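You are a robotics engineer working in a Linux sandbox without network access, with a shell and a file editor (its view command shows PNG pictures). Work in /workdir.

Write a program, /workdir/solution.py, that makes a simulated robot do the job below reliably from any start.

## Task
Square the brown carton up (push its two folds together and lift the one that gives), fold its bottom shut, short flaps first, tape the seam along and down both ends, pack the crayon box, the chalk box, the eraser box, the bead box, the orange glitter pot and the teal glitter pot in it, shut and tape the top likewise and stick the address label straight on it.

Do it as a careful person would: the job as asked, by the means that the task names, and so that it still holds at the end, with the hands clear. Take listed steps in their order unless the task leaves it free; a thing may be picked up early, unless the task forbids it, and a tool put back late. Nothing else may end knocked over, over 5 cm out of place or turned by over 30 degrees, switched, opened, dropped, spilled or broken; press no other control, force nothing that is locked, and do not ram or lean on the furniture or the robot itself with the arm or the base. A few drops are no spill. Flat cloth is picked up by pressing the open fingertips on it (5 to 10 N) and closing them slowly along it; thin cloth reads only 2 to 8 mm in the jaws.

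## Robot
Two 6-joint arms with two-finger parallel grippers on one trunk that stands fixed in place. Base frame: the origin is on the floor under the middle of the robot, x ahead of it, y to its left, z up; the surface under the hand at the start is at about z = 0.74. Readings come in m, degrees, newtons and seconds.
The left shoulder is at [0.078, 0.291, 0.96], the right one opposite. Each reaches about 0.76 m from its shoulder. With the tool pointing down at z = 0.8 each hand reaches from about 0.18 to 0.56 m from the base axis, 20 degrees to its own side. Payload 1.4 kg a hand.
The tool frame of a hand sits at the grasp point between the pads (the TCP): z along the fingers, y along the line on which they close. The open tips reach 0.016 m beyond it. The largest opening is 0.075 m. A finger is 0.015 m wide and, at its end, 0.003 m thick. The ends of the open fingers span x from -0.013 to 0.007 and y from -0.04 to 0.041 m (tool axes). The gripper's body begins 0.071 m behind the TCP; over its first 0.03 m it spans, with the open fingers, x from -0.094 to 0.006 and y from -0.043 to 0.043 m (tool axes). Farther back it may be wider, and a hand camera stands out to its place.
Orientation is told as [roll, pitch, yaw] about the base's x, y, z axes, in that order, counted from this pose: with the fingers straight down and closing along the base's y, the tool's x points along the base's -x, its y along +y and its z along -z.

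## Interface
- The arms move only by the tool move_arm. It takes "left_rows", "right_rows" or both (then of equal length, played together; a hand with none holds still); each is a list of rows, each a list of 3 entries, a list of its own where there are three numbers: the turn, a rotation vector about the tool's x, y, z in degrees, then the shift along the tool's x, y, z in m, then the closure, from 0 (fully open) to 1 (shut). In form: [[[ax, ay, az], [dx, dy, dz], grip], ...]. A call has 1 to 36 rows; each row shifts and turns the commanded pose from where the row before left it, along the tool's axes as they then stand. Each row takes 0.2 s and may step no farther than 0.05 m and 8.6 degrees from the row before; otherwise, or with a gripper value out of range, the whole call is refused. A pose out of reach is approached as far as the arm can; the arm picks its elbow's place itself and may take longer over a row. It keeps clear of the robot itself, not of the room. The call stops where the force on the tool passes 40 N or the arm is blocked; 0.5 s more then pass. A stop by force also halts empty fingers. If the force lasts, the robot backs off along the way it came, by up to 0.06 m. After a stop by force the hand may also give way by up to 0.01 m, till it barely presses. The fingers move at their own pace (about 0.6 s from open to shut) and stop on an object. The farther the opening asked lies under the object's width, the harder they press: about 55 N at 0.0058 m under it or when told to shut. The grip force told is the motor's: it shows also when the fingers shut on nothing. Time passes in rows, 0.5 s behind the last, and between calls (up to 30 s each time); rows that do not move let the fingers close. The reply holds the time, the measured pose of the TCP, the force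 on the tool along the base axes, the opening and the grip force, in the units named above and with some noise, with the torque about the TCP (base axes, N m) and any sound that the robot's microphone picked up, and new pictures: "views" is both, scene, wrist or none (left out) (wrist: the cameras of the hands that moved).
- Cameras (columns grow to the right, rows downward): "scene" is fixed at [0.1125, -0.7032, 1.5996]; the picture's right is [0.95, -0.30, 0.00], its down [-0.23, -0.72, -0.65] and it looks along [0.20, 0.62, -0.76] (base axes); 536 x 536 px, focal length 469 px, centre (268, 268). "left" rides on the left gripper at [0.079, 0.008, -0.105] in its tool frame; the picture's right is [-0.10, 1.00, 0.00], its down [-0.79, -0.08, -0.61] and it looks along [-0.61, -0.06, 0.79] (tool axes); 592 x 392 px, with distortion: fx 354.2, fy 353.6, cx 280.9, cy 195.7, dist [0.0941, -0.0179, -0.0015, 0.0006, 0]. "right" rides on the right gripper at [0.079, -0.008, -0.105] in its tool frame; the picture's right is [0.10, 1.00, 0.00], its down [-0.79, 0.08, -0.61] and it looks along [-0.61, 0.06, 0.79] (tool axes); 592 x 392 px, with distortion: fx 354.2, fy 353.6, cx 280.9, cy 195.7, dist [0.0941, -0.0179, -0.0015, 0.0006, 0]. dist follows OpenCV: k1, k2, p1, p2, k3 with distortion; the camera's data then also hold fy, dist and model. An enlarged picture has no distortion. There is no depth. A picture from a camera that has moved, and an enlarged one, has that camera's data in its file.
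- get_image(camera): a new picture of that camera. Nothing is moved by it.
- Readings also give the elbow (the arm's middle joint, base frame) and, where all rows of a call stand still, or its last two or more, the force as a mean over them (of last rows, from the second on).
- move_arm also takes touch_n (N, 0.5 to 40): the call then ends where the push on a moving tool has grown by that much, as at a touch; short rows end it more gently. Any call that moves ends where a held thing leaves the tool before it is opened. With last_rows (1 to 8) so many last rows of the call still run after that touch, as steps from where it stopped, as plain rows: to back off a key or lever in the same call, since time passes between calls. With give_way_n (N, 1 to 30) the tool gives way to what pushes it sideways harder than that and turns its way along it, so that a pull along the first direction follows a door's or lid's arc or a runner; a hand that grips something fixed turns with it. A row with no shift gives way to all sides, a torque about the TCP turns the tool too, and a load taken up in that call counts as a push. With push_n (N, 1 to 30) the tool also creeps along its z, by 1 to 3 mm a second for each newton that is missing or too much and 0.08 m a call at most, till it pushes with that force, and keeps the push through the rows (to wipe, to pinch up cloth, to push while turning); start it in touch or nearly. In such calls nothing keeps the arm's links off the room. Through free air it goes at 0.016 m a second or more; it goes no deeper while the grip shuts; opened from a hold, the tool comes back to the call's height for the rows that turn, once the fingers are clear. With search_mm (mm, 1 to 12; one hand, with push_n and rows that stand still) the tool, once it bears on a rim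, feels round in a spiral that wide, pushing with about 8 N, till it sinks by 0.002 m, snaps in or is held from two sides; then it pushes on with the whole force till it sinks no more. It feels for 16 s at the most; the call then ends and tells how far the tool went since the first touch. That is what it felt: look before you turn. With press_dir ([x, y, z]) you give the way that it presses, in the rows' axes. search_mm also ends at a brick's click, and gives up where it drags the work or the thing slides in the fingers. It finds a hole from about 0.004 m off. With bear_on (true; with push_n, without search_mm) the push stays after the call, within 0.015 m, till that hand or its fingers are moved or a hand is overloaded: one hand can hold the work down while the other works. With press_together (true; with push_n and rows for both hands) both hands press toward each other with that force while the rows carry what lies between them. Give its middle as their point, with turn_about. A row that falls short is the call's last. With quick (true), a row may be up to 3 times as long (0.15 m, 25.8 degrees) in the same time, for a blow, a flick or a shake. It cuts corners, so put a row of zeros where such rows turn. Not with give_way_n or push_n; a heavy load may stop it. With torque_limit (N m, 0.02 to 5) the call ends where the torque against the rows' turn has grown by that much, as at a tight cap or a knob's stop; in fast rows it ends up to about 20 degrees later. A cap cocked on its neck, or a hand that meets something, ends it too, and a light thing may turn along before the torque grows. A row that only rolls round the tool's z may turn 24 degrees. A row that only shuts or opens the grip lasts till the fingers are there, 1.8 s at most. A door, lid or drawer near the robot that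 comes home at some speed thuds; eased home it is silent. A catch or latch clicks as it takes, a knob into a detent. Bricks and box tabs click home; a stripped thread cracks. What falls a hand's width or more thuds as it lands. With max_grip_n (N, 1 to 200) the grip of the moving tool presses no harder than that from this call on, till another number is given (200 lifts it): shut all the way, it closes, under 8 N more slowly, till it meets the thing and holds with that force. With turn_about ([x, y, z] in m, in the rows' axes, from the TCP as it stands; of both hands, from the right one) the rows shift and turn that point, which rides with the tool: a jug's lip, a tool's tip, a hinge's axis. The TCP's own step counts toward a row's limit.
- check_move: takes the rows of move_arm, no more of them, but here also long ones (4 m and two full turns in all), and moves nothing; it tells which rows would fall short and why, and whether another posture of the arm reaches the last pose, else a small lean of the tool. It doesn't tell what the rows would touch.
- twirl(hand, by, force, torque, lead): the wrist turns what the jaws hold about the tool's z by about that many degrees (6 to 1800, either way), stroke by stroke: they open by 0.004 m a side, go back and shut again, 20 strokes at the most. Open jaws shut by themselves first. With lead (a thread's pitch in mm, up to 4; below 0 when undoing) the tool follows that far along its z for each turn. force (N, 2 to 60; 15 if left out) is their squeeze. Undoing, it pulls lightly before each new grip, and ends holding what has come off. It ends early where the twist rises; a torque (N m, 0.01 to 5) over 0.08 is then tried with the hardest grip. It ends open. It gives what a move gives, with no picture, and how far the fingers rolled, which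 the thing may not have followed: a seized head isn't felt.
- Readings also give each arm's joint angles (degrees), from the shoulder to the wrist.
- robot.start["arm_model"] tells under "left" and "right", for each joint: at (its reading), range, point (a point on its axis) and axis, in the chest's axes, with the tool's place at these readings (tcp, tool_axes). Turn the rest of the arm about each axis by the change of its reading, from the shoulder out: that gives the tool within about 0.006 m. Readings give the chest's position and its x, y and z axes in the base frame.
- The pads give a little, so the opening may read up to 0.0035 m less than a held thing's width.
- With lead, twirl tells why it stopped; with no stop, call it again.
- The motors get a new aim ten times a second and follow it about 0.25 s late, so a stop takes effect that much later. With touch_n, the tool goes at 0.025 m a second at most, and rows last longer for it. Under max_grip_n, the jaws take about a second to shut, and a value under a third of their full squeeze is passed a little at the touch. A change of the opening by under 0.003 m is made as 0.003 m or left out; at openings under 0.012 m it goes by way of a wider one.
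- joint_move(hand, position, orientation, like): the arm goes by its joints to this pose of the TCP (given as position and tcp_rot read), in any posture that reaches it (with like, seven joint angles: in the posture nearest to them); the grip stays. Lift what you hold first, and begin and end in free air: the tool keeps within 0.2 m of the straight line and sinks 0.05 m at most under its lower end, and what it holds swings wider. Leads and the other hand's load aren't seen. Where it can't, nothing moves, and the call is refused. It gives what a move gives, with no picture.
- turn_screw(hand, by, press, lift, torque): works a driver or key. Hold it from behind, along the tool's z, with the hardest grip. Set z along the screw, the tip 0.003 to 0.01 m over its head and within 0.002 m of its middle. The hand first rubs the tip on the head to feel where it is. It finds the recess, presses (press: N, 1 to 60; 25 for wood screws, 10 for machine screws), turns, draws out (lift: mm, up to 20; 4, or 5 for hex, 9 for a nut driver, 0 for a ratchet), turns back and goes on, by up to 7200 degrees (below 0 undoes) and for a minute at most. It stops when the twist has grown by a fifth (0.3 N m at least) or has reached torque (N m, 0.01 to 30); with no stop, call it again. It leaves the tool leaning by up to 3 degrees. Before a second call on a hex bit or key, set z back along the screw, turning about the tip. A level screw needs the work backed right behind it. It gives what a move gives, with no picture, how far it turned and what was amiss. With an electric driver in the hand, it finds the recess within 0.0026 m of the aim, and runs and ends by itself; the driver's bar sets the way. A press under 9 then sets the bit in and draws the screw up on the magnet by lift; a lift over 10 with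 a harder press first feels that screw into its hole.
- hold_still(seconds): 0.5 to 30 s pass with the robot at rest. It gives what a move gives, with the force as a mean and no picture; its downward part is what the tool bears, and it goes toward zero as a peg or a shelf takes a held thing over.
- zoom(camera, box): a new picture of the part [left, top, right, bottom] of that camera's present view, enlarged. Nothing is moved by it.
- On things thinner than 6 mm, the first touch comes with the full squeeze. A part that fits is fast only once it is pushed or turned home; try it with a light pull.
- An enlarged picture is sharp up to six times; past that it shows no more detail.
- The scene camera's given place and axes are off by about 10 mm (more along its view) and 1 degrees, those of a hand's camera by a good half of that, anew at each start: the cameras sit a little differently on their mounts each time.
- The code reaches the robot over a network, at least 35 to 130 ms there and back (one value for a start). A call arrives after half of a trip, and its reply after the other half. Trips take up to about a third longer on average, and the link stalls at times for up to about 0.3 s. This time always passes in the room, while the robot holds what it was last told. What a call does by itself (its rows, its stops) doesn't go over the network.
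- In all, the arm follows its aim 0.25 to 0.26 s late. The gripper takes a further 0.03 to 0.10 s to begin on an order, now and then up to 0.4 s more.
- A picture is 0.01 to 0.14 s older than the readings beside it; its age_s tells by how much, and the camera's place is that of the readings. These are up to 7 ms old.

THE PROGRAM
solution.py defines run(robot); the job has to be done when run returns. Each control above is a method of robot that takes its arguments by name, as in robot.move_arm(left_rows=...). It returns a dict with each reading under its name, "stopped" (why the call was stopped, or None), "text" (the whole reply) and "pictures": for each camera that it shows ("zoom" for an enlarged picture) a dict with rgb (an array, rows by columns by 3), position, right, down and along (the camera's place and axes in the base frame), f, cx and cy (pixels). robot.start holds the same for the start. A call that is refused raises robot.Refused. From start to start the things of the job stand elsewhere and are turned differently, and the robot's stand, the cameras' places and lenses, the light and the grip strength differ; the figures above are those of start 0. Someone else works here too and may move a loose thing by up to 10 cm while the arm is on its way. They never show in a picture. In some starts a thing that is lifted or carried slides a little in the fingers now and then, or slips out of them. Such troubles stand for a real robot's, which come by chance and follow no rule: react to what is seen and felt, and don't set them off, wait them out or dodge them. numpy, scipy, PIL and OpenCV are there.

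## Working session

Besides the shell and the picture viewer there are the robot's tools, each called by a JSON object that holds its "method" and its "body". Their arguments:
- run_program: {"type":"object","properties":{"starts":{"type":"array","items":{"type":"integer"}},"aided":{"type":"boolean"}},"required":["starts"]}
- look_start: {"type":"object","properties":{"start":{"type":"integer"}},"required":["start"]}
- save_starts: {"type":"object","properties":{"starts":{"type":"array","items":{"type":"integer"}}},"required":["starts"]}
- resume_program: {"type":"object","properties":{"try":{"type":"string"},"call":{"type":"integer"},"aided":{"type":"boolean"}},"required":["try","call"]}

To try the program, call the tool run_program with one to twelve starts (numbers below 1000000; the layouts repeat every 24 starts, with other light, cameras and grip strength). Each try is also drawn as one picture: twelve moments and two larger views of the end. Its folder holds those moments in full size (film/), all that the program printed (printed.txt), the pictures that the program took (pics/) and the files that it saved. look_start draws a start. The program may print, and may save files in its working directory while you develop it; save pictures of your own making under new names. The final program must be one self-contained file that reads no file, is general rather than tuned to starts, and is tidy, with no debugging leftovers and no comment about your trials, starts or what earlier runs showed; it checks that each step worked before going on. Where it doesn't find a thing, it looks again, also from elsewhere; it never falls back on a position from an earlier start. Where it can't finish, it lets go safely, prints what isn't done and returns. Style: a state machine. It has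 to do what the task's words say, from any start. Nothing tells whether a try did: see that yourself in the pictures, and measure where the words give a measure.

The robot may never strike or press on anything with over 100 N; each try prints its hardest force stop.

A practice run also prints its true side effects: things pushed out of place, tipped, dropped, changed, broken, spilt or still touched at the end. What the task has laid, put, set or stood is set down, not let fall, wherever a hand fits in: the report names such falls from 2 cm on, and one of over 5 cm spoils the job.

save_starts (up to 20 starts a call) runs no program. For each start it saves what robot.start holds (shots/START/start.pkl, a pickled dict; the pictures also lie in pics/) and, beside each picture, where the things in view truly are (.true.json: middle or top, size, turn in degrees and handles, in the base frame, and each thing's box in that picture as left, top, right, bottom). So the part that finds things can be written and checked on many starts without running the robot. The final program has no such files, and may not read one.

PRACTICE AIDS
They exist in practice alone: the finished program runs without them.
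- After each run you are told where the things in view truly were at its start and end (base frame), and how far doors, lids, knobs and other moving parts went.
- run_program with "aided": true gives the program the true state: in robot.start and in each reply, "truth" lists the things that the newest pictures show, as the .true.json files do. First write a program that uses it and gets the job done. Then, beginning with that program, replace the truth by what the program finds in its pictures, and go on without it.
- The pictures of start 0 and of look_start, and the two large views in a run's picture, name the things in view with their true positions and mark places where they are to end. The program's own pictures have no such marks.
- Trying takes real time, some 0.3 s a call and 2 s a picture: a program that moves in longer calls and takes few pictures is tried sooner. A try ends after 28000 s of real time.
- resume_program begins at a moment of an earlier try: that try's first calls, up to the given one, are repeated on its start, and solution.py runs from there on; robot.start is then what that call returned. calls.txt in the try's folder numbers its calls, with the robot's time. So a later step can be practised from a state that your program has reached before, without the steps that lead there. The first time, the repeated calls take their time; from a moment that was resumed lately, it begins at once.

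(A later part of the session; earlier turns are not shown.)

```bash
cd /workdir && wc -l src/*.py dev/devlib.py dev/x45.py dev/sq2.py dev/e28b.py
```

```text
  136 src/a_head.py
  221 src/b_arm.py
  133 src/c_cam.py
  338 src/d_body.py
  171 src/e_flat.py
   76 src/f_carton.py
  191 src/g2_flaps.py
  129 src/g3_tape.py
   37 src/g4_turn.py
   47 src/h_job.py
  127 dev/devlib.py
   41 dev/x45.py
   35 dev/sq2.py
   23 dev/e28b.py
 1705 total
```

```bash
cd /workdir && cat src/a_head.py src/b_arm.py
```

```text
"""Erect, tape, pack, close and label a carton with two soft arms.

The job is a state machine (class Job). The arms first calibrate themselves on the flat carton.
Lengths are in metres, angles in degrees, places in the robot's base frame.
"""
import re
from collections import namedtuple

import cv2
import numpy as np
from scipy import ndimage
from scipy.optimize import least_squares
from scipy.spatial.transform import Rotation

X, Y, Z = np.eye(3)
HANDS = ("left", "right")
SIDE = {"left": 1.0, "right": -1.0}
TABLE = 0.74


class Trouble(Exception):
    """A step did not work and could not be put right."""


# ---------------------------------------------------------------- geometry

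def vec(*numbers):
    return np.array(numbers, float)


def norm(v):
    return float(np.linalg.norm(v))


def unit(v):
    return np.asarray(v, float) / (np.linalg.norm(v, axis=-1, keepdims=True) + 1e-12)


def dot(a, b):
    return (a * b).sum(-1)


def sin(degrees):
    return np.sin(np.radians(degrees))


def cos(degrees):
    return np.cos(np.radians(degrees))


def angle_of(x, y):
    return np.degrees(np.arctan2(y, x))


def heading(v):
    return float(angle_of(v[0], v[1]))


def wrap(angle, period=360.0):
    return (angle + period / 2) % period - period / 2


def rot(axis, degrees):
    x, y, z = unit(axis)
    cross = np.array([[0, -z, y], [z, 0, -x], [-y, x, 0]])
    return np.eye(3) + sin(degrees) * cross + (1 - cos(degrees)) * cross @ cross


def rotvec(R):
    return np.degrees(Rotation.from_matrix(R).as_rotvec())


def from_rotvec(v):
    return rot(v, norm(v))


def axes(z, x=None, y=None):
    """Right-handed axes from the z axis and a hint for one of the others."""
    z = unit(z)
    y = unit(np.cross(z, x)) if x is not None else unit(np.asarray(y, float) - np.dot(y, z) * z)
    return np.column_stack([np.cross(y, z), y, z])


class Pose(namedtuple("Pose", "p R")):
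    """A place and a turn. `a @ b` chains poses, `a @ points` maps points out of the frame."""

    def __matmul__(self, other):
        if isinstance(other, Pose):
            return Pose(self.p + self.R @ other.p, self.R @ other.R)
        return self.p + np.asarray(other, float) @ self.R.T

    def inverse(self):
        return Pose(-self.R.T @ self.p, self.R.T)

    def local(self, points):
        return (np.asarray(points, float) - self.p) @ self.R

    def shifted(self, by):
        return Pose(self.p + by, self.R)

    def turned(self, R, about):
        return Pose(about + R @ (self.p - about), R @ self.R)

    def toward(self, other, part):
        turn = from_rotvec(part * rotvec(self.R.T @ other.R))
        return Pose(self.p + part * (other.p - self.p), self.R @ turn)

    @property
    def yaw(self):
        return heading(self.R[:, 0])


def stack(poses):
    return Pose(np.array([pose.p for pose in poses]), np.array([pose.R for pose in poses]))


def level(x, y, z, yaw):
    return Pose(vec(x, y, z), rot(Z, yaw))


Block = namedtuple("Block", "pose half")


def block(frame, low, high):
    """The box between two corners of a frame."""
    low, high = np.asarray(low, float), np.asarray(high, float)
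    return Block(Pose(frame @ ((low + high) / 2), frame.R), np.abs(high - low) / 2)


def distance_to(box, points):
    beyond = np.abs(box.pose.local(points)) - box.half
    return np.linalg.norm(np.maximum(beyond, 0), axis=-1) + np.minimum(beyond.max(-1), 0)


BASE = level(0, 0, 0, 0)


# ---------------------------------------------------------------- the arms

DOWN = np.diag([-1.0, 1.0, -1.0])
TIP = vec(-0.003, 0, 0.016)
WIDEST = 0.075
LIMITS = vec((-148, 173), (-88, 118), (2, 175), (-88, 88), (2, 178), (-118, 118))
FRICTION = vec(0.25, 1.05, 0.9, 1.05, 0.95, 0.9)
WIND_UP = 0.075
STIFFNESS = np.radians(vec(80, 80, 80, 10, 10, 10))

# An arm's errors: joint zeros, shift and tilt of its foot, sag of four joints under their load,
# shift and tilt of its camera. The usual values, and how far they may lie from them.
USUAL_ERRORS = vec(0, 0, .3, 1.2, .8, 0, .006, 0, 0, 0, -.8, 0, .06, .04, .45, .9, 0, 0, 0, 0, 0, 0)
ERROR_SPREAD = vec(.3, .8, .6, 1.5, 1.5, 6, .006, .005, .005, .5, .6, .3, .06, .08, .2, .4,
                   .005, .005, .005, .45, .45, .45)

# Balls that cover the hand, in the tool's axes: x, y, z, radius.
FINGER_BALLS = vec((-.003, .002, .008, .008), (-.002, .004, -.008, .008), (-.017, .004, -.009, .008),
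                   (-.005, .008, -.026, .011), (-.029, .007, -.028, .011), (-.008, .012, -.05, .014),
                   (-.042, .011, -.045, .013), (-.063, .011, -.055, .012), (-.082, .011, -.061, .011))
TIP_BALLS = [9, 10, 11, 18, 19, 20]
PALM_BALLS = vec(*[(x, y, -.086, .017) for x in (-.009, -.044, -.079) for y in (-.031, 0, .031)],
                 (-.044, 0, -.125, .036), (-.082, 0, -.118, .018), (.018, 0, -.122, .011),
                 (.046, 0, -.12, .011), (.082, 0, -.116, .021))


def chain(hand, q):
    """Tool places, tool axes, points along the links and joint loads for rows of joint angles."""
    s = SIDE[hand]
    q = np.atleast_2d(q)[:, :, None]
    out = cos(q[:, 0]) * X - s * sin(q[:, 0]) * Y
    across = np.cross(Z, out)

    def pitched(angle):
        return cos(angle) * out - sin(angle) * Z, sin(angle) * out + cos(angle) * Z

    shoulder = vec(.06, .3 * s, .96) + .02 * out
    elbow = shoulder + .264 * pitched(q[:, 1])[1]
    ahead, above = pitched(q[:, 1] + q[:, 2] - 90)
    wrist = elbow + .245 * ahead + .06 * above
    link, up = pitched(q[:, 1] + q[:, 2] + q[:, 3] - 90)
    knuckle = wrist + .074 * link
    swing, roll = s * (q[:, 4] - 90), -s * q[:, 5]
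    z = cos(swing) * link + sin(swing) * across
    side = cos(swing) * across - sin(swing) * link
    x = sin(roll) * side - cos(roll) * up
    p = knuckle + .1663 * z + .044 * x
    masses = [(1, 1.47, (shoulder + elbow) / 2), (2, .98, (elbow + wrist) / 2),
              (3, .47, .3 * wrist + .7 * knuckle), (4, 1.0, knuckle + .052 * z)]
    joints = [(1, shoulder, across), (2, elbow, across), (3, wrist, across), (4, knuckle, s * up)]
    loads = [sum((np.cross(middle - at, -9.81 * mass * Z) * axis).sum(1)
                 for link_number, mass, middle in masses if link_number >= number)
             for number, at, axis in joints]
    links = [shoulder, elbow, elbow + .06 * above, wrist, knuckle, knuckle + .055 * up]
    return p, np.stack([x, np.cross(z, x), z], -1), np.stack(links, 1), np.stack(loads, 1)


def joint_angles(hand, pose):
    """The joint angles (elbow up) of one or many tool poses; beyond reach the elbow leaves its range."""
    s = SIDE[hand]
    x, z = pose.R[..., 0], pose.R[..., 2]
    knuckle = pose.p - .1663 * z - .044 * x - vec(.06, .3 * s, .96)
    out = unit(knuckle * vec(1, 1, 0))
    across = np.cross(Z, out)
    link = unit(z - dot(z, across)[..., None] * across)
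    wrist = knuckle - .074 * link - .02 * out
    upper, fore = .264, np.hypot(.245, .06)
    span = (dot(wrist, wrist) - upper ** 2 - fore ** 2) / (2 * upper * fore)
    bend = np.degrees(np.arccos(np.clip(span, -1, 1)))
    q2 = angle_of(wrist[..., 2], dot(wrist, out)) - angle_of(upper + fore * cos(bend), fore * sin(bend))
    q3 = bend + angle_of(.245, .06) - 100 * np.maximum(span - 1, 0)
    q4 = wrap(angle_of(dot(link, out), -link[..., 2]) - q2 - q3 + 90)
    q5 = 90 + s * angle_of(dot(z, link), dot(z, across))
    under = np.cross(across, link)
    q6 = -s * angle_of(dot(under, x), dot(np.cross(under, x), z))
    return np.stack([-s * angle_of(out[..., 0], out[..., 1]), q2, q3, q4, q5, q6], -1)


def levers(hand, q, point):
    """Joint torques (rows) for a newton along each base axis (columns) at a point of the tool."""
    p, R, _, _ = chain(hand, q + .01 * np.vstack([np.zeros(6), np.eye(6)]))
    places = p + R @ point
    return (places[1:] - places[0]) / np.radians(.01)


def room_in_joints(q):
    """Degrees left to the nearest joint stop, to a straight elbow or to a locked wrist."""
    q = np.asarray(q)
    stops = np.minimum(q - LIMITS[:, 0], LIMITS[:, 1] - q).min(-1)
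    return np.minimum(stops, np.minimum((q[..., 2] - 24) / 2, 78 - np.abs(q[..., 4] - 90)))


def foot_error(hand, errors):
    foot, tilt = vec(.06, .3 * SIDE[hand], .919), from_rotvec(errors[9:12])
    return Pose(foot - tilt @ foot + errors[6:9], tilt)


def joint_errors(hand, q, errors):
    return errors[:6] + np.pad(errors[12:16] * chain(hand, q)[3], ((0, 0), (1, 1)))


def true_chain(hand, q, errors):
    """Where the tool and the links really are at these motor angles."""
    p, R, links, _ = chain(hand, q + joint_errors(hand, q, errors))
    foot = foot_error(hand, errors)
    return foot @ p, foot.R @ R, foot @ links


def read_pose(reply, hand):
    turn = Rotation.from_euler("xyz", reply[hand + "_tcp_rot"], degrees=True).as_matrix()
    return Pose(np.array(reply[hand + "_position"], float), turn @ DOWN)


def pointing(toward, tilt, roll=0.0):
    """Tool axes: straight down, then tilted so that the fingers point toward a heading, then rolled."""
    return rot(Z, toward) @ rot(Y, -tilt) @ DOWN @ rot(Z, roll)


def tip_at(point, R):
    """The tool pose that puts the middle between the fingertips at a point."""
    return Pose(np.asarray(point, float) - R @ TIP, R)


def drawn_back(pose, distance):
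    return pose.shifted(-distance * pose.R[:, 2])


def closure(width):
    return float(np.clip(1 - width / WIDEST, 0, 1))


class Arm:
    """One arm: its calibration, its last readings and what it was last told."""

    def __init__(self, hand, reply):
        self.hand = hand
        self.errors = USUAL_ERRORS.copy()
        self.sent = read_pose(reply, hand)
        self.q = self.aim = joint_angles(hand, self.sent)
        self.lead = self.bias = np.zeros(6)
        self.force = np.zeros(3)
        self.carry()
        self.width = reply[hand + "_gripper_width"]
        self.grip = closure(self.width)
        picture = reply["pictures"][hand]
        self.mount = self.sent.inverse() @ Camera(picture).pose

    def read(self, reply):
        self.q = joint_angles(self.hand, read_pose(reply, self.hand))
        self.width = reply[self.hand + "_gripper_width"]

    def carry(self, held=None, balls=np.zeros((0, 4)), weight=0.0, weight_at=np.zeros(3)):
        """Note what the hand holds: its frame in the tool's axes, balls that cover it and its weight."""
        frame = BASE if held is None else held
        self.held, self.load = held, np.c_[frame @ balls[:, :3], balls[:, 3]]
        self.weight, self.weight_at, self.presses_at = weight, frame @ weight_at, TIP

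    def pose_at(self, q):
        p, R, _ = true_chain(self.hand, q, self.errors)
        return Pose(p[0], R[0])

    @property
    def strain(self):
        """How far each motor is behind its command."""
        return self.aim + self.lead + self.bias - self.q

    def bias_for(self, q, force):
        """How far beyond these angles the soft motors must be sent to bear the load and press."""
        if not self.weight and not force.any():
            return np.zeros(6)
        return (levers(self.hand, q, self.presses_at) @ force
                + levers(self.hand, q, self.weight_at)[:, 2] * self.weight) / STIFFNESS

    def force_for(self, deflection):
        """The force at the pressing point that best explains so much give in the motors."""
        per_newton = levers(self.hand, self.q, self.presses_at) / STIFFNESS[:, None]
        return np.linalg.lstsq(per_newton / FRICTION[:, None], deflection / FRICTION, rcond=None)[0]

    @property
    def felt(self):
        """The force with which the hand presses."""
        return self.force_for(self.strain - self.bias_for(self.q, np.zeros(3)))

    @property
    def wanting(self):
        """The further force that would bring the hand to its aim."""
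        return self.force_for(self.aim - self.q + WIND_UP * self.strain)

    @property
    def pose(self):
        return self.pose_at(self.q - WIND_UP * self.strain)

    @property
    def aimed(self):
        return self.pose_at(self.aim)

    @property
    def tip(self):
        return self.pose @ TIP

    def angles(self, pose):
        """The motor angles that really bring the tool to a pose, or to each of a stack of poses."""
        foot = foot_error(self.hand, self.errors).inverse()
        q = joint_angles(self.hand, Pose(foot @ pose.p, foot.R @ pose.R))
        return q - joint_errors(self.hand, q.reshape(-1, 6), self.errors).reshape(q.shape)

    def room(self, *poses):
        return float(room_in_joints(self.angles(stack(poses))).min())

    def balls(self, q, width=None):
        """Middles (rows by balls by 3) and radii of balls that cover the arm and its load."""
        p, R, links = true_chain(self.hand, q, self.errors)
        finger = FINGER_BALLS + vec(0, (self.width if width is None else width) / 2, 0, 0)
        tool = np.vstack([finger, finger * vec(1, -1, 1, 1), PALM_BALLS, self.load])
        spots = [(0, 1, .5, .05), (0, 1, .8, .05), (1, 2, .3, .06), (2, 3, .25, .04), (2, 3, .5, .04),
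                 (2, 3, .75, .04), (2, 3, 1, .045), (3, 4, 1, .038), (4, 5, 1, .04)]
        along = np.stack([links[:, a] + part * (links[:, b] - links[:, a]) for a, b, part, _ in spots], 1)
        middles = np.concatenate([along, p[:, None] + np.einsum("nij,kj->nki", R, tool[:, :3])], 1)
        return middles, np.r_[[spot[3] for spot in spots], tool[:, 3]]
```

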